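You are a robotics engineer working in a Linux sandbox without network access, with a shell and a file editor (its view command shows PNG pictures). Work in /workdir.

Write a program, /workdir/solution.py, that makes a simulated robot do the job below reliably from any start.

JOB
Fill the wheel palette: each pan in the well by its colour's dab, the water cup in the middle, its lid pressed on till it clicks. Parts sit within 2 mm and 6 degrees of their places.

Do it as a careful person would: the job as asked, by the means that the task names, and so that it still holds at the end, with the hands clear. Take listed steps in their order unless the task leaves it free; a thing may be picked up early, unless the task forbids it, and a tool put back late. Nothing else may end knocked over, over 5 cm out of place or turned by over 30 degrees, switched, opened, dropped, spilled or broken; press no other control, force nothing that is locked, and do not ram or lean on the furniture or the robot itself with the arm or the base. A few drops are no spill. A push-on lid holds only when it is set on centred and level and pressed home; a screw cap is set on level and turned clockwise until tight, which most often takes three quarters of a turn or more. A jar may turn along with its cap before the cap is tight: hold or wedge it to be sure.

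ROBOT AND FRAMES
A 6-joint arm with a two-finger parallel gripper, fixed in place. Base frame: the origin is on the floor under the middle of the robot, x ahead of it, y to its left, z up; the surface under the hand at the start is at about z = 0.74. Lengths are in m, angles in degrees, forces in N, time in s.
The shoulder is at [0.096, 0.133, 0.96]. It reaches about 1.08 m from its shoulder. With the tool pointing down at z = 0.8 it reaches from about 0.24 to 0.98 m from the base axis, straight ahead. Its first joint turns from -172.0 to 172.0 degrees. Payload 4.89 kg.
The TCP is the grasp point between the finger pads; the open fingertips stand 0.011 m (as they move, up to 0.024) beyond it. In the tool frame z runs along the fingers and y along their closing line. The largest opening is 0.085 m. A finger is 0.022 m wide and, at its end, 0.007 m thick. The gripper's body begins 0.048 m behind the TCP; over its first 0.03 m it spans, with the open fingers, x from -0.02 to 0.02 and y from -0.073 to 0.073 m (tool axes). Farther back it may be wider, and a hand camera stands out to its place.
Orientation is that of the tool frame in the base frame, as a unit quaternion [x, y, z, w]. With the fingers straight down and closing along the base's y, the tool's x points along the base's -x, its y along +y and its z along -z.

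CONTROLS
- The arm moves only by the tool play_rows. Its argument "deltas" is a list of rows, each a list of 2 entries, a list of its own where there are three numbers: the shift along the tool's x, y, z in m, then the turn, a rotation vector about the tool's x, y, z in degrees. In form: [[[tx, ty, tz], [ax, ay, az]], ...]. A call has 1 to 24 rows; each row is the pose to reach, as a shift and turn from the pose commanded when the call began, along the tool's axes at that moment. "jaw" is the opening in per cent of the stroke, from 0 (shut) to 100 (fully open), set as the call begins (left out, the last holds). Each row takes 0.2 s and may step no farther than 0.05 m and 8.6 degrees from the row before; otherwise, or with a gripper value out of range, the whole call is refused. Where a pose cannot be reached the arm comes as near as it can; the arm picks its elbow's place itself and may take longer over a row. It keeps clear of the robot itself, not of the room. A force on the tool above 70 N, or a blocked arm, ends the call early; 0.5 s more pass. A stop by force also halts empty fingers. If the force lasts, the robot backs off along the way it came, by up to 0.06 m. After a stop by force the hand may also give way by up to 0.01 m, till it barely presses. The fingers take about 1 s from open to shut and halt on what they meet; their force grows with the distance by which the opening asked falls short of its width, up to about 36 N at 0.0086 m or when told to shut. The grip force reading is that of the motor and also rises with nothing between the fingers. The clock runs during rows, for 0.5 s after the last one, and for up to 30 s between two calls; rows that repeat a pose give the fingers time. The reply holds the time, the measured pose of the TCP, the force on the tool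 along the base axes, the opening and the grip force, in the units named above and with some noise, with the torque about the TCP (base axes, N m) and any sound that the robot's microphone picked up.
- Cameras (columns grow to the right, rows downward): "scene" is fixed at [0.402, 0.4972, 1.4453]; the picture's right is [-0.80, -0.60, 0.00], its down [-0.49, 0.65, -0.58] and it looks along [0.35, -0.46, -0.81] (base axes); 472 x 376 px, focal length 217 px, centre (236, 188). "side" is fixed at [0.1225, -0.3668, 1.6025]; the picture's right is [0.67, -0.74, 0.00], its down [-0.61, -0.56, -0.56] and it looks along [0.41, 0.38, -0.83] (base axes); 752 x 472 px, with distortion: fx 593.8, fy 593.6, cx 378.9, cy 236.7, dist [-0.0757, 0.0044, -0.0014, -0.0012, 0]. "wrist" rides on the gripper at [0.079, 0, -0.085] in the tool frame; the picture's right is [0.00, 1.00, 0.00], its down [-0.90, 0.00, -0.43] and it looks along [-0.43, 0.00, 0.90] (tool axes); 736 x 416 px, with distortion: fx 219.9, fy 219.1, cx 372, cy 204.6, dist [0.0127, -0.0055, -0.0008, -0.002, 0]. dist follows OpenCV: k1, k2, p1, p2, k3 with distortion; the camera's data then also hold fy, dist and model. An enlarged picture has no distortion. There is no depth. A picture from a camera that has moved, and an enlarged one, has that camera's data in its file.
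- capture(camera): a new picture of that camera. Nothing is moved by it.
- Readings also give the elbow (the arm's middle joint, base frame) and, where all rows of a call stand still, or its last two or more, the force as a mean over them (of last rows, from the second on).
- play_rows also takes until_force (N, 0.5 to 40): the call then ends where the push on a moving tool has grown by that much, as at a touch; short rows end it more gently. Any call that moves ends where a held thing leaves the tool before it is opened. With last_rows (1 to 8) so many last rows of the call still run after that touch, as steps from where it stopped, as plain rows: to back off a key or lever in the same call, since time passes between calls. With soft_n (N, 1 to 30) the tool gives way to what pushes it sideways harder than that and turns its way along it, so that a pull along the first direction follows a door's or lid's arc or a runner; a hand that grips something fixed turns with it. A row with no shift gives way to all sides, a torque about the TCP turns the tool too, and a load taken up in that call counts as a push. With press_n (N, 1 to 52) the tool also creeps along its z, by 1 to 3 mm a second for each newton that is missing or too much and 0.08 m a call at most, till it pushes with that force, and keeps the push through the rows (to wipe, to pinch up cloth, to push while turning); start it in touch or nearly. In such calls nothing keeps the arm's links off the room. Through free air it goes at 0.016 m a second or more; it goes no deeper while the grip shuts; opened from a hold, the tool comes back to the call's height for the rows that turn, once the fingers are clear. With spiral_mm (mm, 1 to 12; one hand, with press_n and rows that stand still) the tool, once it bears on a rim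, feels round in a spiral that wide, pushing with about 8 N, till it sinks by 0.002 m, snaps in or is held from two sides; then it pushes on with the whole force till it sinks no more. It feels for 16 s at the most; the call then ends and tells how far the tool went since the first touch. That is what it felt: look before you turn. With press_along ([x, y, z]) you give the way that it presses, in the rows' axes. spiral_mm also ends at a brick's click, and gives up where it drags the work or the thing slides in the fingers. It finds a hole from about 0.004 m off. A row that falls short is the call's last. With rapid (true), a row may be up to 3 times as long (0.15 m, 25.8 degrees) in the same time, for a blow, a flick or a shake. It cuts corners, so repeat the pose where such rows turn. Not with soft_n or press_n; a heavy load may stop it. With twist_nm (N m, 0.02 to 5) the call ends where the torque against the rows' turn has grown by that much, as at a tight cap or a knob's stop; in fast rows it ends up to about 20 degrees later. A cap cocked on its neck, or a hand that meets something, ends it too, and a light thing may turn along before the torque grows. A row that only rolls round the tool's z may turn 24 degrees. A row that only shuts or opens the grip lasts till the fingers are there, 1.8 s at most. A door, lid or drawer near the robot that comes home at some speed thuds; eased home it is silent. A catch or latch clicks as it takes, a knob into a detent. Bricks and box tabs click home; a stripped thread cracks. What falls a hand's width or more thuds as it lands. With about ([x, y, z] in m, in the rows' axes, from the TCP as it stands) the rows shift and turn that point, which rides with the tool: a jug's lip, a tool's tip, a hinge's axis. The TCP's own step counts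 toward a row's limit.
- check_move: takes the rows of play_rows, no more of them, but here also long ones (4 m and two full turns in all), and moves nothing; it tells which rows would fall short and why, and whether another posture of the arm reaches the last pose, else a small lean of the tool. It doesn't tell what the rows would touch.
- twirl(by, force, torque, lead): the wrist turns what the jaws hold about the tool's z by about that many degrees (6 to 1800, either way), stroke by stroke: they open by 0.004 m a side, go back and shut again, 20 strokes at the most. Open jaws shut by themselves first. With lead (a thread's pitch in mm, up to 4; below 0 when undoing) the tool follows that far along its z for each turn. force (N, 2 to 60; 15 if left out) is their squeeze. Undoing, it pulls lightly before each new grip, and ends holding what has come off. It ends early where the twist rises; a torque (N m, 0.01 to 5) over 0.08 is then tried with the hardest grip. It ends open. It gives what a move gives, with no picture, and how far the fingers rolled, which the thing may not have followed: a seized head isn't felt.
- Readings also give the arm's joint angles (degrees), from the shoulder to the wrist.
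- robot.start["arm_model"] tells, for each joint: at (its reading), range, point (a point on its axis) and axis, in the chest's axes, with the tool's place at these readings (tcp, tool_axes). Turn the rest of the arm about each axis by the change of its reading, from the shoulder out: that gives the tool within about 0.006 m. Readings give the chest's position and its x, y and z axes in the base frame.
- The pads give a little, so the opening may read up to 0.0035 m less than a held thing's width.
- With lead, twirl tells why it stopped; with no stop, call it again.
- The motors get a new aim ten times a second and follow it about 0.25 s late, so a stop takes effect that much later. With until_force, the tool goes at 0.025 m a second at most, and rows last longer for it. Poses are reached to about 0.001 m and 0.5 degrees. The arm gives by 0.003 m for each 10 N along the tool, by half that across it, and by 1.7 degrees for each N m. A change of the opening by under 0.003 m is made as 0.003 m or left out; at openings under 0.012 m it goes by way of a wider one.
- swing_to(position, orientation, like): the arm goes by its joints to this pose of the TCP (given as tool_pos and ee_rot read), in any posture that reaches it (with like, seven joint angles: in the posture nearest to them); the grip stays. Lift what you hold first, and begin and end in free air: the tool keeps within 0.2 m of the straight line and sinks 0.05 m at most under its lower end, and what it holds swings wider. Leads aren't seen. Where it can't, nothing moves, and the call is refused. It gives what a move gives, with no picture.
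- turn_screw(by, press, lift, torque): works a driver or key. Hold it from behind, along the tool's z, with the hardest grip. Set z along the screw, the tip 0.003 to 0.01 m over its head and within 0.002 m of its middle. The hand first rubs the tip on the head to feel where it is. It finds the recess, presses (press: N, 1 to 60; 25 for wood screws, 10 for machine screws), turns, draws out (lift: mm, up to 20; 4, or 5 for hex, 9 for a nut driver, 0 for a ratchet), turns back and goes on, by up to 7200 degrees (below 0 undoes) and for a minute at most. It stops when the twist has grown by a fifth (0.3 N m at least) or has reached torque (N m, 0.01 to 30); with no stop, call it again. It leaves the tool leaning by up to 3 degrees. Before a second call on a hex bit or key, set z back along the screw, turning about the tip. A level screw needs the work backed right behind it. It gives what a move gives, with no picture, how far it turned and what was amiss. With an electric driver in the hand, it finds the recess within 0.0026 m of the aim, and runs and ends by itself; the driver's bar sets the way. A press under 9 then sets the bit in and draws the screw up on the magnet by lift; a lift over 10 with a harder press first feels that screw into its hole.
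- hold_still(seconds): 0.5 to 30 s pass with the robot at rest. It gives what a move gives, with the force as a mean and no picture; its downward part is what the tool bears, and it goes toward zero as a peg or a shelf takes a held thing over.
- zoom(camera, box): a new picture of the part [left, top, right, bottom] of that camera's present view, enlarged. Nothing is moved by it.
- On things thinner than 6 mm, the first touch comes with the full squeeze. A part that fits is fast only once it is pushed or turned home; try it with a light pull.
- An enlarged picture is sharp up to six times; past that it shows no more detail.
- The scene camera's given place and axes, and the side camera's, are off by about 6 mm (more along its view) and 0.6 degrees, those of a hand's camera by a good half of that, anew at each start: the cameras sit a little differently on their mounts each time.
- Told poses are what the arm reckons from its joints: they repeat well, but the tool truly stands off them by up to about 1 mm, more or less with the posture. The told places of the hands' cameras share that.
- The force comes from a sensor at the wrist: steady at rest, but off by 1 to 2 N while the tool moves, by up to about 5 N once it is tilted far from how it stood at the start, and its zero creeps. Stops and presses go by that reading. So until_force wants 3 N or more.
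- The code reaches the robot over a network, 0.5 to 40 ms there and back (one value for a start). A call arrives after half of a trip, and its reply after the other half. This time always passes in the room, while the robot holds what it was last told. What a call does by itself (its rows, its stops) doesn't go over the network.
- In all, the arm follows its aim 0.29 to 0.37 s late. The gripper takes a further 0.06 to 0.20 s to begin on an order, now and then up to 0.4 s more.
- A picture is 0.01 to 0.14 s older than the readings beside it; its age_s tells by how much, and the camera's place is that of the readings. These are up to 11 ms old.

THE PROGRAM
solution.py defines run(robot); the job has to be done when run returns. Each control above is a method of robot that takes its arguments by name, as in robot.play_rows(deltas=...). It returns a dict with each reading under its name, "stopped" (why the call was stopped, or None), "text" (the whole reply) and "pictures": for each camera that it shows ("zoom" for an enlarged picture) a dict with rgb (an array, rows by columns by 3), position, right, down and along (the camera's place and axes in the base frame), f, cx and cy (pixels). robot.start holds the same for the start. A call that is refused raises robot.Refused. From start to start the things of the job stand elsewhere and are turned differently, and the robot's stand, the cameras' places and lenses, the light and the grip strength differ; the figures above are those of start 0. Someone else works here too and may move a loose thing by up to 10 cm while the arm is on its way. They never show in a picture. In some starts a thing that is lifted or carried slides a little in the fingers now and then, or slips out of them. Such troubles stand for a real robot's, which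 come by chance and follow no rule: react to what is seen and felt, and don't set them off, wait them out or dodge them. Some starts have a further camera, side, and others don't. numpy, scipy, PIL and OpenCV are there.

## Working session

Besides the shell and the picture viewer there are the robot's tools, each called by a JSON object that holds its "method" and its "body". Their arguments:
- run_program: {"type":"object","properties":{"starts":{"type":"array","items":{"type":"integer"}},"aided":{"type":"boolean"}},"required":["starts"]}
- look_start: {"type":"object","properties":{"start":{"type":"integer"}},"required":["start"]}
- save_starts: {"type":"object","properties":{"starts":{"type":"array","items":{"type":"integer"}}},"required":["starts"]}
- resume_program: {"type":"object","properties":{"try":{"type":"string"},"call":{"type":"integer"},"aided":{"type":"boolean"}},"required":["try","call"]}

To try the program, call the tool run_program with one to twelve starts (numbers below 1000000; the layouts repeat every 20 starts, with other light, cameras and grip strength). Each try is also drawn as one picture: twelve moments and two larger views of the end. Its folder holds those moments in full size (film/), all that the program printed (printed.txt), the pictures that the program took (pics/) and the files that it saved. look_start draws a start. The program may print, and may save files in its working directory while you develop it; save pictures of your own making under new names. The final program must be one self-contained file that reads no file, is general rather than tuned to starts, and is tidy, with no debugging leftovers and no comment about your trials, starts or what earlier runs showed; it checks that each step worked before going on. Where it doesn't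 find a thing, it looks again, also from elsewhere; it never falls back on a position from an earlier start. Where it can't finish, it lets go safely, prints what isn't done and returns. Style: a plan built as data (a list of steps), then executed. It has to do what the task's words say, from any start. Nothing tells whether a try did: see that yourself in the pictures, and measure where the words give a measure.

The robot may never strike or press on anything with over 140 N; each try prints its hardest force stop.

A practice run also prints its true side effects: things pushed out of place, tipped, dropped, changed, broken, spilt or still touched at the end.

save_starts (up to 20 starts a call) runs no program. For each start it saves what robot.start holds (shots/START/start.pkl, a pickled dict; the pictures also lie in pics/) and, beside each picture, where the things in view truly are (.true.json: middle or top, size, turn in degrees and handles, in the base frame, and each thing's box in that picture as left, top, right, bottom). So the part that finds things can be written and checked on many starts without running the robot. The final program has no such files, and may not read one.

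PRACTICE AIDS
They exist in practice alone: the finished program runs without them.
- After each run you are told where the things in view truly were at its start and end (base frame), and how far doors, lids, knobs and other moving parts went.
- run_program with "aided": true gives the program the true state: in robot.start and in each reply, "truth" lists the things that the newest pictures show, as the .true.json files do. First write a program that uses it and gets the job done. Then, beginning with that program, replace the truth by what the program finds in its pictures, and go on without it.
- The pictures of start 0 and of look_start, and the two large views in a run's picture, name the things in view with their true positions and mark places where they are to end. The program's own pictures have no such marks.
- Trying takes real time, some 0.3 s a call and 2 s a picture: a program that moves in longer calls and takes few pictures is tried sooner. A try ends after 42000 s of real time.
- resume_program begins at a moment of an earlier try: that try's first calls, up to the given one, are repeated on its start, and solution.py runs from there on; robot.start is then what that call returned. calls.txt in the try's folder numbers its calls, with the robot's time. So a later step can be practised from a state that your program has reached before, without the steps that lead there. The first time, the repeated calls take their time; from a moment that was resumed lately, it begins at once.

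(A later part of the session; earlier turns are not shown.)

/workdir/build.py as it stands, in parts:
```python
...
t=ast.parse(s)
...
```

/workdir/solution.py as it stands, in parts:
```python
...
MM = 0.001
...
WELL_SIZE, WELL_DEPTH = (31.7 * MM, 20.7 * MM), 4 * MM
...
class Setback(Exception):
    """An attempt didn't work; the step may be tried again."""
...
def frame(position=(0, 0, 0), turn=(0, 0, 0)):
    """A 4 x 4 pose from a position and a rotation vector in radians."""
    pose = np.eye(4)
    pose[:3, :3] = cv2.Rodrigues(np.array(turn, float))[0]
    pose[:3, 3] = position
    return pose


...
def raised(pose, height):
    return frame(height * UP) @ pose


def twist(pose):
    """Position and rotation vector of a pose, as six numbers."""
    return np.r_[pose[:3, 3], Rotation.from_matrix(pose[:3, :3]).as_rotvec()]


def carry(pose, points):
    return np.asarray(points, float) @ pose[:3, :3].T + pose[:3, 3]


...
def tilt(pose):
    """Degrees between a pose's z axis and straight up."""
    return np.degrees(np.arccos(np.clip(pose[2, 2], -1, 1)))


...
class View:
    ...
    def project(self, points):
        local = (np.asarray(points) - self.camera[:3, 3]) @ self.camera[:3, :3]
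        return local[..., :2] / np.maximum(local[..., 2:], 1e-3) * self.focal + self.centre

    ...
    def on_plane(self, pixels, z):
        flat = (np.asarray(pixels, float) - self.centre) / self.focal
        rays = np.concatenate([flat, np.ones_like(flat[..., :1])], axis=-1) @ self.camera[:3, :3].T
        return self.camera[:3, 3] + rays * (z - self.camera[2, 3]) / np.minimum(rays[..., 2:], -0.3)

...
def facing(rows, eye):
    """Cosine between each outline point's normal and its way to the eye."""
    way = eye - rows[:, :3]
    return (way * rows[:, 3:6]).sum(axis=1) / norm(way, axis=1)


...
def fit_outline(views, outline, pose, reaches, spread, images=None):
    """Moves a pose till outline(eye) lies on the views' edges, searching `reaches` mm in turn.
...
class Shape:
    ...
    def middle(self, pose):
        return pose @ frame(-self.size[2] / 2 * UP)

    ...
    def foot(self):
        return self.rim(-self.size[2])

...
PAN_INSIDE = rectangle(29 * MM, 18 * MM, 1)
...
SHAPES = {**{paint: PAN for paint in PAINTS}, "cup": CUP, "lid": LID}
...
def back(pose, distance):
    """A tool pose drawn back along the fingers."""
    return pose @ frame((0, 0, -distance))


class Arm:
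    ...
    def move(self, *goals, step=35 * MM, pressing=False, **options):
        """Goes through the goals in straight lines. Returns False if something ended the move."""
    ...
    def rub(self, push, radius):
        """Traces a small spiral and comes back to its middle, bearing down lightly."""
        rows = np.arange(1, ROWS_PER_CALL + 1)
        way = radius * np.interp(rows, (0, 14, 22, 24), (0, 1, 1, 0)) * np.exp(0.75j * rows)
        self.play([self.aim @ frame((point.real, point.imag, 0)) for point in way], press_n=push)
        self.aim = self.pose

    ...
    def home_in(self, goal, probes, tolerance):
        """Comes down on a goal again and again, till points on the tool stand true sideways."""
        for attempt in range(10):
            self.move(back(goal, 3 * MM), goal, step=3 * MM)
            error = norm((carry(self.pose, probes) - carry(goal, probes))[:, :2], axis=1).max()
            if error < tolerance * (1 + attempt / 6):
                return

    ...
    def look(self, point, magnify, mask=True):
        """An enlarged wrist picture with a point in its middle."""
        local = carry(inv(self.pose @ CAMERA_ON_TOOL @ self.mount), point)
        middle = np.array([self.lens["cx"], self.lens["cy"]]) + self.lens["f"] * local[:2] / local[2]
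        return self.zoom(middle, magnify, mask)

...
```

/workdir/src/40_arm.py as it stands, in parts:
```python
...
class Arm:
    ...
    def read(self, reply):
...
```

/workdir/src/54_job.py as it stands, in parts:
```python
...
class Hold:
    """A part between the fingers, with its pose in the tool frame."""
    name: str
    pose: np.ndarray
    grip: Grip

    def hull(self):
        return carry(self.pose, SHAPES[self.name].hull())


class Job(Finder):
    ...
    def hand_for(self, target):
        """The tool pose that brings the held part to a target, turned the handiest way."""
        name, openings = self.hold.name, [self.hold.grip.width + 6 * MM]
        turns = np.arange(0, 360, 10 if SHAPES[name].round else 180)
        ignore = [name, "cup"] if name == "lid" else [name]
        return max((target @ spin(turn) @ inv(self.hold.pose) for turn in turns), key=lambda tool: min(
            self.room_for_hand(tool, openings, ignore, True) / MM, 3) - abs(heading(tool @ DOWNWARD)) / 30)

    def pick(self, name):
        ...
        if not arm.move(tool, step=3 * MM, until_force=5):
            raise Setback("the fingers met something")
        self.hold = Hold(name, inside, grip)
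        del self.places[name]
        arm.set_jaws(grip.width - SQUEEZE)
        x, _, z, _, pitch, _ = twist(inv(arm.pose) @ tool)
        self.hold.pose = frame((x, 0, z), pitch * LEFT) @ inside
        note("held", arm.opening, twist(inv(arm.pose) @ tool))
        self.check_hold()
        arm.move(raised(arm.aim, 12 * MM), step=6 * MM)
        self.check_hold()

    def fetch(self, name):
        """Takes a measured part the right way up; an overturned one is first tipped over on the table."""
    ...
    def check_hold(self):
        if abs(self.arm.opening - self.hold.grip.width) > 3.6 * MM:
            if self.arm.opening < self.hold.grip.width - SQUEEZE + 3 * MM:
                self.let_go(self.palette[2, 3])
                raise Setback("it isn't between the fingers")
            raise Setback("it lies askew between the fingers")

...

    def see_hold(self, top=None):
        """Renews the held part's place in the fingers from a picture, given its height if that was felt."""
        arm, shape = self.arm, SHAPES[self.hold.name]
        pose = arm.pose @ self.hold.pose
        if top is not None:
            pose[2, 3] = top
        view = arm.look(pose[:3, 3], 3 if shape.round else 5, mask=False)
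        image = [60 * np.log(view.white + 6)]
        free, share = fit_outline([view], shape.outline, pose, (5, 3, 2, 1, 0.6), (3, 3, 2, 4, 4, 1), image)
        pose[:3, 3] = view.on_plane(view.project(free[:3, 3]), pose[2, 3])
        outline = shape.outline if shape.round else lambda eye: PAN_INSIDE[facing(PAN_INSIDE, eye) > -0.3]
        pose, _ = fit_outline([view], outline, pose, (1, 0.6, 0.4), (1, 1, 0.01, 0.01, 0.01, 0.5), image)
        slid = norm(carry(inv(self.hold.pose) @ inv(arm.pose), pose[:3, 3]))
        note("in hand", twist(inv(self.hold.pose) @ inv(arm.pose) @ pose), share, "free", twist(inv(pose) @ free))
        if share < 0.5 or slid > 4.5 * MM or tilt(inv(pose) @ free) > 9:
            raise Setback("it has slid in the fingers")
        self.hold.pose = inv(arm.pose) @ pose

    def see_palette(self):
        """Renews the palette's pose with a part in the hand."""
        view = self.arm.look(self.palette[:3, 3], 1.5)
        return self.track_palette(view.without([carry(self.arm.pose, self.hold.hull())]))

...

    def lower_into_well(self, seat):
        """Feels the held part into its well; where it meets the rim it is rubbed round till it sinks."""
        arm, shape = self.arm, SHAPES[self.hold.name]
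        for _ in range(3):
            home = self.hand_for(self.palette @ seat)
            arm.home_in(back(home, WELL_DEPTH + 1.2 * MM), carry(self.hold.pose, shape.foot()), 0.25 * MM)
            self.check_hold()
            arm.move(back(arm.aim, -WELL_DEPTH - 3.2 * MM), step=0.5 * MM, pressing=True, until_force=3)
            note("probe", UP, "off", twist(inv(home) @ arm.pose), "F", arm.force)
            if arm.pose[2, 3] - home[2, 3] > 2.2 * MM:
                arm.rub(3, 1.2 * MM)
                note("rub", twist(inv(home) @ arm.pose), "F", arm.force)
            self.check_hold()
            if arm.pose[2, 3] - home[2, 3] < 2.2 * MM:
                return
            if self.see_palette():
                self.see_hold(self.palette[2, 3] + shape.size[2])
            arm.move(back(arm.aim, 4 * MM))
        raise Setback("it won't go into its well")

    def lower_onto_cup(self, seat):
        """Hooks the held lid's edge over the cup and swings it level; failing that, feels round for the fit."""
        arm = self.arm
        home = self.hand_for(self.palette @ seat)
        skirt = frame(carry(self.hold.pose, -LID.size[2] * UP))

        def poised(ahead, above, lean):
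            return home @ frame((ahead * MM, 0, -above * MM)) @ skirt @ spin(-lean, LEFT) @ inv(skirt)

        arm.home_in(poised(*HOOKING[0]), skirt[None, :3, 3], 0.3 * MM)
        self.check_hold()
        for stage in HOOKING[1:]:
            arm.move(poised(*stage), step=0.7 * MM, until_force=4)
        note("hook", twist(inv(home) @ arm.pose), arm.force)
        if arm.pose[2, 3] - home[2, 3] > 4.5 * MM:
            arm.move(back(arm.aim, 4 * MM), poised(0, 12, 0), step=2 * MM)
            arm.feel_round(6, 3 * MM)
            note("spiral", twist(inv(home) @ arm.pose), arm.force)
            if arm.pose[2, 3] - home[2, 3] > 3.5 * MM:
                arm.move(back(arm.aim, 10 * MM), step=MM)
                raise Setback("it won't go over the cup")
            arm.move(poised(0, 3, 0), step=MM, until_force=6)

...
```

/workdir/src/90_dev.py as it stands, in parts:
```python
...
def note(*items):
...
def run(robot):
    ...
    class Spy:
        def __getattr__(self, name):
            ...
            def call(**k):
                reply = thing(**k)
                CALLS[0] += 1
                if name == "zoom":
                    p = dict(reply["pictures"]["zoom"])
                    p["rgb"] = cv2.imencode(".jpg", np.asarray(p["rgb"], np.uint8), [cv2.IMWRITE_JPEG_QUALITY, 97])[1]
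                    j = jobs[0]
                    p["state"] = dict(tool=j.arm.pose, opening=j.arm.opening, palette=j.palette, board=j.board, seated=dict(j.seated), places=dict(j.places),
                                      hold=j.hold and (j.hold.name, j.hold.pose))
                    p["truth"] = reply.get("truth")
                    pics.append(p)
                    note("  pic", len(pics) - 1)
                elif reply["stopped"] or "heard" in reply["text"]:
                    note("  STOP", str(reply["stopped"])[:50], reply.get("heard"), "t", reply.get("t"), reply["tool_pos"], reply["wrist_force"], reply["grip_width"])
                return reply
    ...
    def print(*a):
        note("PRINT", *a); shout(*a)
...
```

```bash
cd /workdir && python - <<'E'
import glob,re,numpy as np
np.set_printoptions(precision=2,suppress=True,linewidth=170)
rows=[]
for f in sorted(glob.glob('runs/0[012]*/notes.txt')):
    if int(f[5:8])<10 or int(f[5:8]) in range(12,19): continue
    L=open(f).read().splitlines(); name=None; fresh=False
    for i,l in enumerate(L):
        if l.startswith('grip'): name=l.split()[1]; fresh=True
        if l.startswith('in hand') and fresh:
            fresh=False
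            v=[list(map(float,m.split())) for m in re.findall(r'\[([^\]]*)\]',l)]
            nxt=[x for x in L[i+1:i+14] if x.split()[0] in('probe','rub','hook','spiral','PRINT')][:3]
            rows.append((f[5:-10],name,v[0],v[1] if len(v)>1 else None,nxt))
for kind in ('pan','cup','lid'):
    R=[r for r in rows if (r[1] if r[1] in('cup','lid') else 'pan')==kind]
    a=np.array([r[2] for r in R]); d=np.hypot(a[:,0],a[:,1])
    print(kind,len(R),'shift pct',np.percentile(d,[50,75,90,95,99]),'free dz',np.percentile([r[3][2] for r in R if r[3]],[5,50,95]))
    for r in R:
        if np.hypot(*r[2][:2])>1.0: print('  ',r[0],r[1],np.array(r[2])[[0,1,5]],np.array(r[3]) if r[3] else '',[re.sub(r'\[0.00 0.00 1.00\] off | F.*|#.*','',x)[:32] for x in r[4]])
E
```

```text
pan 283 shift pct [0.55 0.82 1.04 1.29 1.63] free dz [-4.78 -3.37 -2.8 ]
   010_start2 brown [1.29 0.14 0.11]  ['probe [0.00 0.00] err 0.144 off ', 'probe [0.00 0.00] err 0.207 off ']
   010_start3 red [-0.09 -1.28 -0.34]  ['probe [0.00 0.00] err 0.231 off ', 'probe [0.00 0.00] err 0.549 off ']
   010_start5 purple [ 0.77 -0.75  0.27]  ['probe [0.00 0.00] err 0.254 off ']
   010_start7 yellow [ 0.93 -0.89  0.28]  ['probe [0.00 0.00] err 0.282 off ']
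   010_start7 red [-0.65 -0.8   0.18]  ['probe [0.00 0.00] err 0.720 off ']
   010_start7 teal [1.05 0.35 0.22]  ['probe [0.00 0.00] err 0.356 off ', 'PRINT put the teal pan in its we']
   010_start7 brown [-0.5   1.14  0.21]  ['probe [0.00 0.00] err 0.194 off ', 'probe [0.00 0.00] err 0.278 off ']
   010_start7 purple [ 0.97 -0.87  0.24]  ['probe [0.00 0.00] err 0.122 off ']
   010_start8 yellow [-1.13 -0.2  -0.27]  ['probe [0.00 0.00] err 0.536 off ']
   010_start8 red [-1.01 -0.25  0.1 ]  ['probe [0.00 0.00] err 0.362 off ', 'probe [0.00 0.00] err 0.221 off ']
   010_start8 blue [ 0.03 -1.29  0.95]  ['probe [0.00 0.00] err 0.126 off ']
   010_start8 teal [ 0.35 -1.02  0.01]  ['probe [0.00 0.00] err 0.282 off ']
   011_start29 red [ 0.08 -1.02  0.17]  ['probe [0.00 0.00] err 0.230 off ']
   011_start30 orange [ 1.25 -0.49 -0.08]  ['probe [0.00 0.00] err 0.133 off ', 'probe [0.00 0.00] err 0.111 off ']
   011_start30 blue [ 0.71 -0.73  0.09]  ['probe [0.00 0.00] err 0.216 off ', 'probe [0.00 0.00] err 0.267 off ']
   011_start31 pink [-1.19 -0.11 -0.46]  ['probe [0.00 0.00] err 0.259 off ']
   011_start33 blue [-0.49  0.88  0.25]  ['probe [0.00 0.00] err 0.114 off ']
   011_start35 red [-1.1   0.8   0.06]  ['probe [0.00 0.00] err 0.208 off ']
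   011_start36 orange [ 1.04 -0.14 -0.22]  ['probe [0.00 0.00] err 0.108 off ']
   011_start36 pink [-0.09 -1.03  0.2 ]  ['probe [0.00 0.00] err 0.238 off ']
   019_start0 teal [-0.92  0.47  0.03] [ 3.28 -0.55 -5.23 -0.2  -2.92  0.13] ['probe [0.00 0.00] err 0.496 off ', 'probe [0.00 0.00] err 0.285 off ']
   019_start23 teal [ 1.57 -0.32 -0.12] [-3.44  0.41 -5.25  0.31  2.84  0.03] ['probe [0.00 0.00] err 0.163 off ', 'probe [0.00 0.00] err 0.414 off ']
   019_start33 yellow [-1.75  0.17 -0.12] [ 2.12  0.31 -3.33 -0.76 -0.74  0.1 ] ['probe [0.00 0.00] err 0.305 off ']
   019_start33 blue [-1.04  1.24  0.19] [ 2.5  -0.27 -2.96  0.03 -4.91  0.08] ['probe [0.00 0.00] err 0.205 off ']
   019_start33 teal [-1.29  0.38 -0.09] [ 3.18 -0.01 -4.64  0.22 -2.91  0.16] ['probe [0.00 0.00] err 0.235 off ', 'probe [0.00 0.00] err 0.240 off ']
   019_start36 green [-0.48 -1.14 -0.1 ] [ 2.37  0.03 -3.23  0.46 -2.53  0.05] ['probe [0.00 0.00] err 0.255 off ']
   020_start3 green [ 1.05 -0.05 -0.08] [-2.43  0.22 -3.24 -0.37  2.32  0.24] ['probe [0.00 0.00] err 0.357 off ', 'probe [0.00 0.00] err 0.273 off ']
   020_start8 red [-1.07  0.8   0.01] [ 2.43 -0.03 -3.41 -0.41 -2.44 -0.06] ['probe [0.00 0.00] err 0.301 off ']
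   020_start8 teal [-0.61 -1.08 -0.16] [-2.09  0.16 -2.8   0.63  2.33 -0.1 ] ['probe [0.00 0.00] err 0.386 off ']
   020_start8 brown [-0.46 -1.41 -0.03] [-2.23  0.22 -3.06  0.16  2.34  0.08] ['probe [0.00 0.00] err 0.243 off ']
   020_start8 pink [-1.1  -1.31 -0.01] [-2.39  0.24 -3.26  0.32  2.56  0.08] ['probe [0.00 0.00] err 0.274 off ', 'probe [0.00 0.00] err 0.335 off ']
   022_start0 yellow [-1.77 -0.52 -0.04] [ 3.    0.33 -5.7   0.26  0.57  0.1 ] ['probe [-0.18 0.05 -6.82 -0.15 0.', 'rub [0.80 -0.28 -2.82 -0.02 0.56', 'probe [0.32 0.05 -4.25 -0.26 0.1']
   022_start0 red [-0.96  0.38 -0.02] [ 2.69 -0.42 -4.13 -0.56 -3.73  0.01] ['probe [-0.14 -0.19 -0.44 -0.17 0']
   024_start0 yellow [-1.32 -0.24 -0.14] [ 2.5  -0.04 -4.62  0.31  0.15  0.11] ['probe [0.30 -0.00 -4.39 0.03 -0.', 'rub [0.45 -0.28 -1.29 -0.04 -0.1']
   027_start41 red [-1.16 -0.35  0.06] [ 3.7   0.41 -5.17  0.04 -4.7   0.11] ['probe [-0.28 0.30 -6.29 0.10 -0.', 'rub [0.73 -0.30 -2.20 0.10 -0.08']
   027_start42 green [-0.35 -0.98 -0.21] [-2.25  0.26 -3.21 -0.24  2.37  0.13] ['probe [0.27 0.54 -0.02 0.21 -0.0']
cup 25 shift pct [0.54 0.67 1.06 1.85 2.3 ] free dz [-0.79  0.27  1.39]
   011_start29 cup [ 1.11  0.41 -0.  ]  ['probe [0.00 0.00] err 0.292 off ']
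   011_start30 cup [-1.84  0.83  0.  ]  ['PRINT put the water cup in the m']
   019_start23 cup [-2.35  0.42  0.  ] [-1.15  0.16  2.21  3.41  1.67 -0.  ] ['probe [0.00 0.00] err 0.271 off ', 'probe [0.00 0.00] err 0.152 off ']
lid 28 shift pct [0.42 0.76 1.03 1.11 1.24] free dz [-0.76 -0.3   0.17]
   011_start31 lid [-1.04  0.21  0.  ]  []
   011_start33 lid [ 0.75 -1.03 -0.  ]  []
   019_start33 lid [ 0.43 -1.06 -0.  ] [-0.2   0.43  0.43 -0.37 -0.36  0.  ] ['hook [-0.41 -0.18 -2.91 0.03 -0.']
   019_start36 lid [-0.01 -1.02  0.  ] [ 0.21 -0.01 -0.42 -0.01 -0.55  0.  ] ['hook [-0.38 0.16 -2.52 -0.04 -0.']
```

```bash
cd /workdir && python - <<'E'
def sub(f,a,b):
    s=open(f).read(); assert s.count(a)==1,(f,a,s.count(a)); open(f,'w').write(s.replace(a,b))
f='src/54_job.py'
sub(f,'''    """A part between the fingers, with its pose in the tool frame."""
    name: str
    pose: np.ndarray
    grip: Grip
''','''    """A part between the fingers, with its pose and the slope of the sight line to it in the tool frame."""
    name: str
    pose: np.ndarray
    grip: Grip
    slope: float = None
''')
sub(f,'''        self.check_hold()
        arm.move(raised(arm.aim, 12 * MM), step=6 * MM)
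''','''        self.check_hold()
        if upright:
            *_, self.hold.slope = self.sight_hold()
        arm.move(raised(arm.aim, 12 * MM), step=6 * MM)
''')
s=open(f).read()
a=s.index('    def see_hold(self'); b=s.index('    def see_palette(self')
s=s[:a]+'''    def sight_hold(self):
        """A close view of the held part, its rough pose, and the slope of the sight line (None if it doesn't show)."""
        arm, shape = self.arm, SHAPES[self.hold.name]
        pose = arm.pose @ self.hold.pose
        view = arm.look(pose[:3, 3], 3 if shape.round else 5, mask=False)
        view.white = 60 * np.log(view.white + 6)
        rough, share = fit_outline([view], shape.outline, pose, (5, 3, 2, 1, 0.6), (3, 3, 2, 4, 4, 1))
        x, _, z = (rough[:3, 3] - view.camera[:3, 3]) @ arm.pose[:3, :3]
        note("sight", twist(inv(pose) @ rough), share, x / z)
        return view, rough, x / z if share > 0.5 else None

    def see_hold(self, top=None):
        """Renews the held part's place in the fingers from a picture, given its height if that was felt.

        One view can't tell a drop from a shift towards the camera; a change since the last one is taken for a drop.
        """
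        arm, hold, shape = self.arm, self.hold, SHAPES[self.hold.name]
        view, rough, slope = self.sight_hold()
        pose = arm.pose @ hold.pose
        if slope is None or tilt(inv(pose) @ rough) > 9:
            raise Setback("it has slid in the fingers")
        if top is None:
            drop = (view.camera[2, 3] - pose[2, 3]) * ((hold.slope or slope) / slope - 1)
            top = pose[2, 3] - drop * (abs(drop) > 0.7 * MM)
            note("drop", drop / MM, "centre z", top - shape.size[2] / 2)
        pose[:3, 3] = view.on_plane(view.project(rough[:3, 3]), top)
        outline = shape.outline if shape.round else lambda eye: PAN_INSIDE[facing(PAN_INSIDE, eye) > -0.3]
        pose, _ = fit_outline([view], outline, pose, (1, 0.6, 0.4), (1, 1, 0.01, 0.01, 0.01, 0.5))
        note("in hand", twist(inv(hold.pose) @ inv(arm.pose) @ pose))
        if norm(carry(inv(arm.pose @ hold.pose), pose[:3, 3])) > 7 * MM:
            raise Setback("it has slid in the fingers")
        hold.pose, hold.slope = inv(arm.pose) @ pose, slope

'''+s[b:]
a=s.index('    def lower_into_well(self'); b=s.index('    def lower_onto_cup(self')
s=s[:a]+'''    def lower_into_well(self, seat):
        """Feels the held part into its well; where it meets the rim it is rubbed round till it sinks."""
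        arm, shape = self.arm, SHAPES[self.hold.name]

        def sunk():
            self.check_hold()
            return (arm.pose @ self.hold.pose)[2, 3] - (self.palette @ seat)[2, 3] < 2.2 * MM

        for _ in range(3):
            home = self.hand_for(self.palette @ seat)
            arm.home_in(back(home, WELL_DEPTH + 1.2 * MM), carry(self.hold.pose, shape.foot()), 0.25 * MM)
            self.check_hold()
            arm.move(back(arm.aim, -WELL_DEPTH - 3.2 * MM), step=0.5 * MM, pressing=True, until_force=3)
            note("probe", twist(inv(home) @ arm.pose), "F", arm.force)
            if not sunk():
                self.see_hold()
            if not sunk():
                arm.rub(3, 1.2 * MM)
                note("rub", twist(inv(home) @ arm.pose), "F", arm.force)
            if sunk():
                return
            if self.see_palette():
                self.see_hold(self.palette[2, 3] + shape.size[2])
            arm.move(back(arm.aim, 6 * MM))
        raise Setback("it won't go into its well")

'''+s[b:]
open(f,'w').write(s)
f='src/90_dev.py'
sub(f,'''                    note("  pic", len(pics) - 1)''','''                    held = j.hold and [t for t in p["truth"] or [] if t["name"].split()[0] == j.hold.name != "cup" or t["name"].endswith(j.hold.name)]
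                    note("  pic", len(pics) - 1, *(["TRUE", held[0]["centre"], held[0]["tilt"], "est", SHAPES[j.hold.name].middle(j.arm.pose @ j.hold.pose)[:3, 3].round(4).tolist()] if held else []))''')
E
python build.py && cat src/*.py > solution.py && python -c "import solution"
```

```text
1480 lines; longest 119
```

{"method": "run_program", "body": {"starts": [0,33,42,44], "aided": true}}

```text
start 0: the program ran to its end; ended at 540 s after 428 calls; force stops 0; side effects: none; picture: runs/031_start0/film.png
truly, at the start (base frame, m): red watercolour pan middle [0.443, 0.013, 0.746], turned -48.0 degrees; orange watercolour pan middle [0.52, -0.291, 0.752], turned 119.0 degrees; yellow watercolour pan middle [0.58, 0.315, 0.754], turned 45.0 degrees; green watercolour pan middle [0.55, -0.123, 0.754], turned -178.0 degrees; teal watercolour pan middle [0.594, 0.231, 0.754], turned 8.0 degrees; blue watercolour pan middle [0.492, 0.282, 0.754], turned 126.0 degrees; purple watercolour pan middle [0.491, -0.146, 0.754], turned -33.0 degrees; pink watercolour pan middle [0.524, 0.231, 0.754], turned 2.0 degrees; brown watercolour pan middle [0.594, 0.171, 0.754], turned -1.0 degrees; water cup middle [0.641, -0.125, 0.768], turned -108.0 degrees; cup lid middle [0.637, -0.288, 0.753], turned 93.0 degrees; wheel palette middle [0.589, 0.026, 0.754], turned -90.0 degrees; palette project board middle [0.594, 0.026, 0.744], turned -90.0 degrees; palette leaflet middle [0.854, -0.042, 0.873], turned -91.0 degrees
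truly, at the end (base frame, m): red watercolour pan middle [0.651, 0.028, 0.762], turned 0.0 degrees; orange watercolour pan middle [0.637, -0.013, 0.762], turned 141.0 degrees; yellow watercolour pan middle [0.601, -0.034, 0.762], turned -80.0 degrees; green watercolour pan middle [0.559, -0.027, 0.762], turned -120.0 degrees; teal watercolour pan middle [0.531, 0.005, 0.762], turned 20.0 degrees; blue watercolour pan middle [0.531, 0.047, 0.762], turned 160.0 degrees; purple watercolour pan middle [0.558, 0.08, 0.762], turned -60.0 degrees; pink watercolour pan middle [0.6, 0.088, 0.762], turned 80.0 degrees; brown watercolour pan middle [0.637, 0.067, 0.762], turned 41.0 degrees; water cup middle [0.59, 0.027, 0.776], turned -107.0 degrees; cup lid middle [0.59, 0.027, 0.792], turned -177.0 degrees; wheel palette middle [0.59, 0.027, 0.754], turned -90.0 degrees; palette project board middle [0.594, 0.026, 0.744], turned -90.0 degrees; palette leaflet middle [0.854, -0.042, 0.873], turned -91.0 degrees
Setback in 'put the red pan in its well': it isn't between the fingers.
Setback in 'put the pink pan in its well': it isn't between the fingers.
The palette is filled and the lid is on.

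start 33: the program ran to its end; ended at 536 s after 399 calls; force stops 0; side effects: none; picture: runs/031_start33/film.png
truly, at the start (base frame, m): red watercolour pan middle [0.531, 0.138, 0.754], turned 137.0 degrees; orange watercolour pan middle [0.584, -0.303, 0.754], turned 132.0 degrees; yellow watercolour pan middle [0.727, 0.261, 0.754], turned -119.0 degrees; green watercolour pan middle [0.591, -0.152, 0.754], turned -169.0 degrees; teal watercolour pan middle [0.677, 0.176, 0.754], turned 78.0 degrees; blue watercolour pan middle [0.614, 0.247, 0.754], turned 80.0 degrees; purple watercolour pan middle [0.57, -0.217, 0.754], turned 98.0 degrees; pink watercolour pan middle [0.53, 0.27, 0.754], turned -121.0 degrees; brown watercolour pan middle [0.644, 0.121, 0.754], turned -1.0 degrees; water cup middle [0.704, -0.202, 0.768], turned 14.0 degrees; cup lid middle [0.69, -0.341, 0.752], turned 121.0 degrees
truly, at the end (base frame, m): red watercolour pan middle [0.702, -0.024, 0.762], turned -180.0 degrees; orange watercolour pan middle [0.687, -0.064, 0.762], turned 140.0 degrees; yellow watercolour pan middle [0.65, -0.086, 0.762], turned 100.0 degrees; green watercolour pan middle [0.609, -0.078, 0.762], turned -120.0 degrees; teal watercolour pan middle [0.582, -0.046, 0.762], turned 20.0 degrees; blue watercolour pan middle [0.582, -0.003, 0.762], turned -20.0 degrees; purple watercolour pan middle [0.608, 0.029, 0.762], turned 120.0 degrees; pink watercolour pan middle [0.65, 0.037, 0.762], turned -100.0 degrees; brown watercolour pan middle [0.687, 0.016, 0.762], turned 40.0 degrees; water cup middle [0.64, -0.024, 0.776], turned 12.0 degrees; cup lid middle [0.64, -0.024, 0.792], turned -171.0 degrees; wheel palette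 middle [0.64, -0.024, 0.754], turned -90.0 degrees; palette project board middle [0.644, -0.024, 0.744], turned -90.0 degrees; palette leaflet middle [0.884, 0.009, 0.873], turned -89.0 degrees
The palette is filled and the lid is on.

start 42: the program ran to its end; ended at 519 s after 394 calls; force stops 0; side effects: none; picture: runs/031_start42/film.png
truly, at the start (base frame, m): red watercolour pan middle [0.564, 0.135, 0.754], turned 115.0 degrees; orange watercolour pan middle [0.534, -0.254, 0.754], turned 177.0 degrees; yellow watercolour pan middle [0.661, 0.252, 0.754], turned 22.0 degrees; green watercolour pan middle [0.513, -0.066, 0.751], turned 176.0 degrees; teal watercolour pan middle [0.653, 0.2, 0.754], turned -6.0 degrees; blue watercolour pan middle [0.587, 0.297, 0.751], turned 40.0 degrees; purple watercolour pan middle [0.601, -0.218, 0.754], turned 33.0 degrees; pink watercolour pan middle [0.574, 0.219, 0.754], turned 18.0 degrees; brown watercolour pan middle [0.727, 0.11, 0.754], turned -22.0 degrees; water cup middle [0.674, -0.184, 0.768], turned -90.0 degrees; cup lid middle [0.685, -0.264, 0.754], turned -132.0 degrees; painting cloth middle [0.661, 0.457, 0.76], its own corners [[0.643, 0.454, 0.741], [0.602, 0.376, 0.747], [0.706, 0.427, 0.741], [0.756, 0.563, 0.758]], 29% lying open; address label middle [0.637, 0.682, 0.815], turned -90.0 degrees
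truly, at the end (base frame, m): red watercolour pan middle [0.701, -0.024, 0.762], turned 180.0 degrees; orange watercolour pan middle [0.687, -0.064, 0.762], turned 140.0 degrees; yellow watercolour pan middle [0.65, -0.085, 0.762], turned -80.0 degrees; green watercolour pan middle [0.608, -0.078, 0.762], turned 60.0 degrees; teal watercolour pan middle [0.581, -0.045, 0.762], turned 20.0 degrees; blue watercolour pan middle [0.581, -0.003, 0.762], turned -20.0 degrees; purple watercolour pan middle [0.609, 0.029, 0.762], turned -60.0 degrees; pink watercolour pan middle [0.65, 0.037, 0.762], turned 80.0 degrees; brown watercolour pan middle [0.687, 0.016, 0.762], turned 40.0 degrees; water cup middle [0.64, -0.024, 0.776], turned -87.0 degrees; cup lid middle [0.64, -0.024, 0.792], turned -132.0 degrees; wheel palette middle [0.639, -0.024, 0.754], turned -90.0 degrees; palette project board middle [0.644, -0.024, 0.744], turned -90.0 degrees
The palette is filled and the lid is on.

start 44: the program ran to its end; ended at 525 s after 397 calls; force stops 0; side effects: none; picture: runs/031_start44/film.png
truly, at the start (base frame, m): red watercolour pan middle [0.676, 0.161, 0.754], turned -88.0 degrees; orange watercolour pan middle [0.764, -0.308, 0.754], turned 106.0 degrees; yellow watercolour pan middle [0.864, 0.278, 0.754], turned 5.0 degrees; green watercolour pan middle [0.696, -0.173, 0.754], turned -139.0 degrees; teal watercolour pan middle [0.846, 0.199, 0.754], turned -69.0 degrees; blue watercolour pan middle [0.724, 0.241, 0.754], turned 9.0 degrees; purple watercolour pan middle [0.724, -0.229, 0.754], turned -5.0 degrees; pink watercolour pan middle [0.693, 0.201, 0.754], turned 2.0 degrees; brown watercolour pan middle [0.856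, 0.149, 0.754], turned 138.0 degrees; water cup middle [0.857, -0.18, 0.768], turned 134.0 degrees; cup lid middle [0.891, -0.26, 0.754], turned 40.0 degrees; wheel palette middle [0.789, -0.024, 0.754], turned -90.0 degrees; palette project board middle [0.794, -0.024, 0.744], turned -90.0 degrees
truly, at the end (base frame, m): red watercolour pan middle [0.852, -0.024, 0.762], turned 0.0 degrees; orange watercolour pan middle [0.836, -0.063, 0.762], turned 140.0 degrees; yellow watercolour pan middle [0.8, -0.084, 0.762], turned -80.0 degrees; green watercolour pan middle [0.758, -0.077, 0.762], turned -120.0 degrees; teal watercolour pan middle [0.731, -0.045, 0.762], turned 20.0 degrees; blue watercolour pan middle [0.731, -0.003, 0.762], turned -20.0 degrees; purple watercolour pan middle [0.758, 0.03, 0.762], turned -60.0 degrees; pink watercolour pan middle [0.8, 0.038, 0.762], turned 80.0 degrees; brown watercolour pan middle [0.837, 0.016, 0.762], turned -140.0 degrees; water cup middle [0.79, -0.024, 0.776], turned 135.0 degrees; cup lid middle [0.79, -0.024, 0.792], turned 41.0 degrees; wheel palette middle [0.789, -0.024, 0.754], turned -90.0 degrees; palette project board middle [0.794, -0.024, 0.744], turned -90.0 degrees
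The palette is filled and the lid is on.
```

```bash
cd /workdir && cat > t27.py <<'E'
import glob,re,sys,numpy as np
for f in [g for p in sys.argv[1:] for g in sorted(glob.glob(f'runs/{p}*/notes.txt'))]:
    print(f); out=''
    for l in open(f).read().splitlines():
        w=l.split()
        if w[0]=='grip': print(out) if out else 0; out=w[1][:6].ljust(7)
        if w[0]=='pic' and 'TRUE' in l: true=float(w[5].strip('],')),w[6]
        if w[0]=='drop': out+=f' drop {float(w[1]):5.2f} (z {float(w[4])*1e3:.0f}/{true[0]*1e3:.0f} t{true[1]})'
        if l.startswith('in hand'): out+=' in'+l[7:].split(']')[0].rsplit(' ',3)[0]+']'
        if w[0] in('probe','rub','hook','spiral'): out+=f' {w[0].upper()} {w[3]}'
        if w[0]=='PRINT': out+=' !! '+l.split(':')[-1][:30]
    print(out)
E
python t27.py 031; grep -B12 "isn't between" runs/031_start0/notes.txt | cut -c1-180
```

```text
runs/031_start0/notes.txt
yellow  drop  1.39 (z 776/777 t0) in [0.11 -0.23 -1.39] PROBE 0.96
orange  drop  0.54 (z 778/778 t0) in [-0.20 -0.36 -0.00] PROBE -0.17
red     drop  0.13 (z 778/777 t1) in [0.45 -0.76 -0.00] PROBE -6.41 drop  2.66 (z 766/765 t1) in [0.20 0.25 -2.66] RUB -6.70 !!  it isn't between the fingers.
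blue    drop -0.34 (z 778/778 t0) in [-0.07 -0.36 0.00] PROBE 0.43
teal    drop -0.26 (z 779/779 t0) in [0.29 0.62 0.00] PROBE 0.15
green   drop  0.20 (z 778/778 t0) in [-0.60 -0.29 -0.00] PROBE 0.23
brown   drop -0.33 (z 778/777 t0) in [0.11 -0.33 -0.00] PROBE -2.51 drop  0.10 (z 765/765 t1) in [-0.42 -0.08 0.00] RUB 0.09
pink    !!  it isn't between the fingers.
pink    drop -0.34 (z 778/777 t0) in [0.56 -0.35 -0.00] PROBE -0.48
purple  drop  0.76 (z 779/780 t1) in [-0.39 0.18 -0.76] PROBE 1.03
cup     drop  0.35 (z 791/792 t0) in [0.43 -0.28 -0.00] PROBE 1.20
lid     drop  0.33 (z 813/813 t0) in [0.47 -0.45 -0.00] HOOK -2.52 !! PRINT The palette is filled an
runs/031_start33/notes.txt
yellow  drop  0.22 (z 778/777 t0) in [-1.64 0.52 -0.00] PROBE -0.48
orange  drop  0.30 (z 779/778 t0) in [-0.30 -0.69 -0.00] PROBE -2.76 drop  0.06 (z 766/765 t0) in [0.21 -0.20 0.00] RUB -0.26
red     drop -0.71 (z 780/778 t0) in [-0.20 -0.69 0.71] PROBE -3.66 drop -0.04 (z 766/765 t0) in [0.12 -0.46 -0.00] RUB -0.76
blue    drop -0.66 (z 779/778 t0) in [-1.30 1.09 0.00] PROBE -0.05
teal    drop -0.39 (z 779/778 t0) in [-0.70 1.13 0.00] PROBE -2.70 drop  0.03 (z 765/765 t0) in [0.65 -0.37 -0.00] RUB -0.20
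green   drop -0.02 (z 779/778 t1) in [0.23 0.65 0.00] PROBE -0.09
brown   drop -0.26 (z 779/778 t0) in [0.20 0.77 -0.00] PROBE -0.13
pink    drop -0.23 (z 778/777 t0) in [-0.23 0.09 -0.00] PROBE -0.27
purple  drop -0.23 (z 778/777 t0) in [0.02 -0.98 0.00] PROBE -3.29 drop  0.15 (z 766/765 t0) in [0.03 -0.04 -0.00] RUB -0.59
cup     drop -0.04 (z 792/792 t0) in [-0.04 0.89 -0.00] PROBE 0.65
lid     drop  0.16 (z 812/811 t0) in [0.86 -0.24 -0.00] HOOK -2.70 !! PRINT The palette is filled an
runs/031_start42/notes.txt
yellow  drop  1.41 (z 778/778 t0) in [1.10 -0.31 -1.41] PROBE 1.12
orange  drop  1.09 (z 777/777 t0) in [-0.22 0.12 -1.09] PROBE 0.70
red     drop -0.65 (z 779/777 t0) in [0.43 -0.03 -0.00] PROBE -0.19
blue    drop -0.35 (z 779/778 t1) in [-0.05 0.07 0.00] PROBE -0.12
teal    drop -0.16 (z 778/777 t1) in [-0.02 -0.40 -0.00] PROBE 0.21
green   drop  0.86 (z 778/778 t0) in [-0.17 0.18 -0.86] PROBE 0.37
brown   drop -0.14 (z 779/778 t0) in [-0.49 -0.43 -0.00] PROBE -2.98 drop  0.15 (z 766/765 t0) in [-0.01 0.13 -0.00] RUB -0.08
pink    drop  0.16 (z 779/778 t1) in [0.09 0.77 -0.00] PROBE -0.32
purple  drop  0.53 (z 780/779 t0) in [0.43 -0.08 0.00] PROBE -0.23
cup     drop -0.01 (z 793/792 t0) in [0.15 0.04 -0.00] PROBE 0.51
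lid     drop -0.04 (z 812/811 t0) in [-0.45 -0.19 -0.00] HOOK -2.52 !! PRINT The palette is filled an
runs/031_start44/notes.txt
yellow  drop  2.61 (z 776/776 t1) in [1.41 -0.02 -2.61] PROBE 0.40
orange  drop  0.81 (z 777/777 t0) in [0.21 -0.01 -0.81] PROBE 0.20
red     drop -0.81 (z 778/777 t0) in [0.86 -0.21 0.81] PROBE -0.73
blue    drop  0.31 (z 779/779 t0) in [-0.05 0.19 -0.00] PROBE -0.06
teal    drop  2.52 (z 777/776 t1) in [0.20 -0.64 -2.52] PROBE -0.77
green   drop -0.01 (z 778/778 t0) in [-0.33 0.72 -0.00] PROBE 0.13
brown   drop -0.67 (z 778/777 t0) in [-0.20 -0.77 -0.00] PROBE 0.30
pink    drop -0.07 (z 779/778 t0) in [0.10 0.81 0.00] PROBE 0.00
purple  drop -0.08 (z 778/778 t0) in [-0.36 0.00 0.00] PROBE -0.02
cup     drop  0.15 (z 792/792 t0) in [-0.03 -0.01 -0.00] PROBE 0.35
lid     drop  0.13 (z 812/811 t0) in [-0.05 0.04 -0.00] HOOK -3.26 !! PRINT The palette is filled an
  pic 39 TRUE [0.651, 0.027, 0.777] 1 est [0.6504, 0.026, 0.778]  #99
sight [-2.54 -0.24 -4.69 -0.38 2.79 0.16] 0.969 -0.690  #99
drop 0.133 centre z 0.778  #99
in hand [0.45 -0.76 -0.00 0.00 -0.00 0.10]  #99
  STOP stopped in row 4: the force on the tool changed by None t 136.900 [0.6502, 0.0252, 0.7923] [-0.4, 0.1, -0.5] 0.020  #105
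probe [-0.13 0.16 -6.41 0.03 -0.00 -0.37] F [-0.40 0.10 -0.50]  #105
  pic 40 TRUE [0.651, 0.026, 0.765] 1 est [0.6503, 0.0259, 0.7687]  #106
sight [-2.38 0.72 -6.97 0.12 1.71 0.00] 0.969 -0.673  #106
drop 2.661 centre z 0.766  #106
in hand [0.20 0.25 -2.66 0.00 -0.00 -0.05]  #106
  STOP stopped in row 12: the held thing left the tool; t None t 139.700 [0.6505, 0.0236, 0.7926] [0.1, 0.3, -0.6] 0.011  #107
rub [-0.43 -1.44 -6.70 -0.55 -0.35 -0.25] F [0.10 0.30 -0.60]  #107
PRINT Setback in 'put the red pan in its well': it isn't between the fingers.  #109
--
  pic 94  #256
  pic 95  #258
measure pink 3 [523.21 230.66 760.47 0.34 -0.27 -178.28] 1.000 dz -0.012 0.281  #258
seat pink [128.26 98.60 -8.00 -0.18 0.07 101.33] 0.000  #258
  pic 96  #259
grip pink 12.783 1.736 0.020 0.007 pitch 0.000 lean 0.000  #260
  pic 97  #262
confirm [0.24 0.07 0.00 0.00 0.00 -0.19] 1.000  #262
held 0.020 [0.34 -0.21 0.05 -0.11 -0.00 -0.18]  #265
  pic 98 TRUE [0.524, 0.231, 0.754] 0 est [0.523, 0.2307, 0.7545]  #266
sight [-2.64 -0.21 -3.42 -0.19 3.12 0.16] 0.938 -0.693  #266
  STOP stopped in row 6: the held thing left the tool; th None t 332.700 [0.5545, 0.1716, 0.8073] [-0.7, 0.2, -0.7] 0.011  #268
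PRINT Setback in 'put the pink pan in its well': it isn't between the fingers.  #270
```

```bash
cd /workdir && python build.py && python -c "import solution" && cp solution.py old/final_b.py
```

```text
1480 lines; longest 119
```

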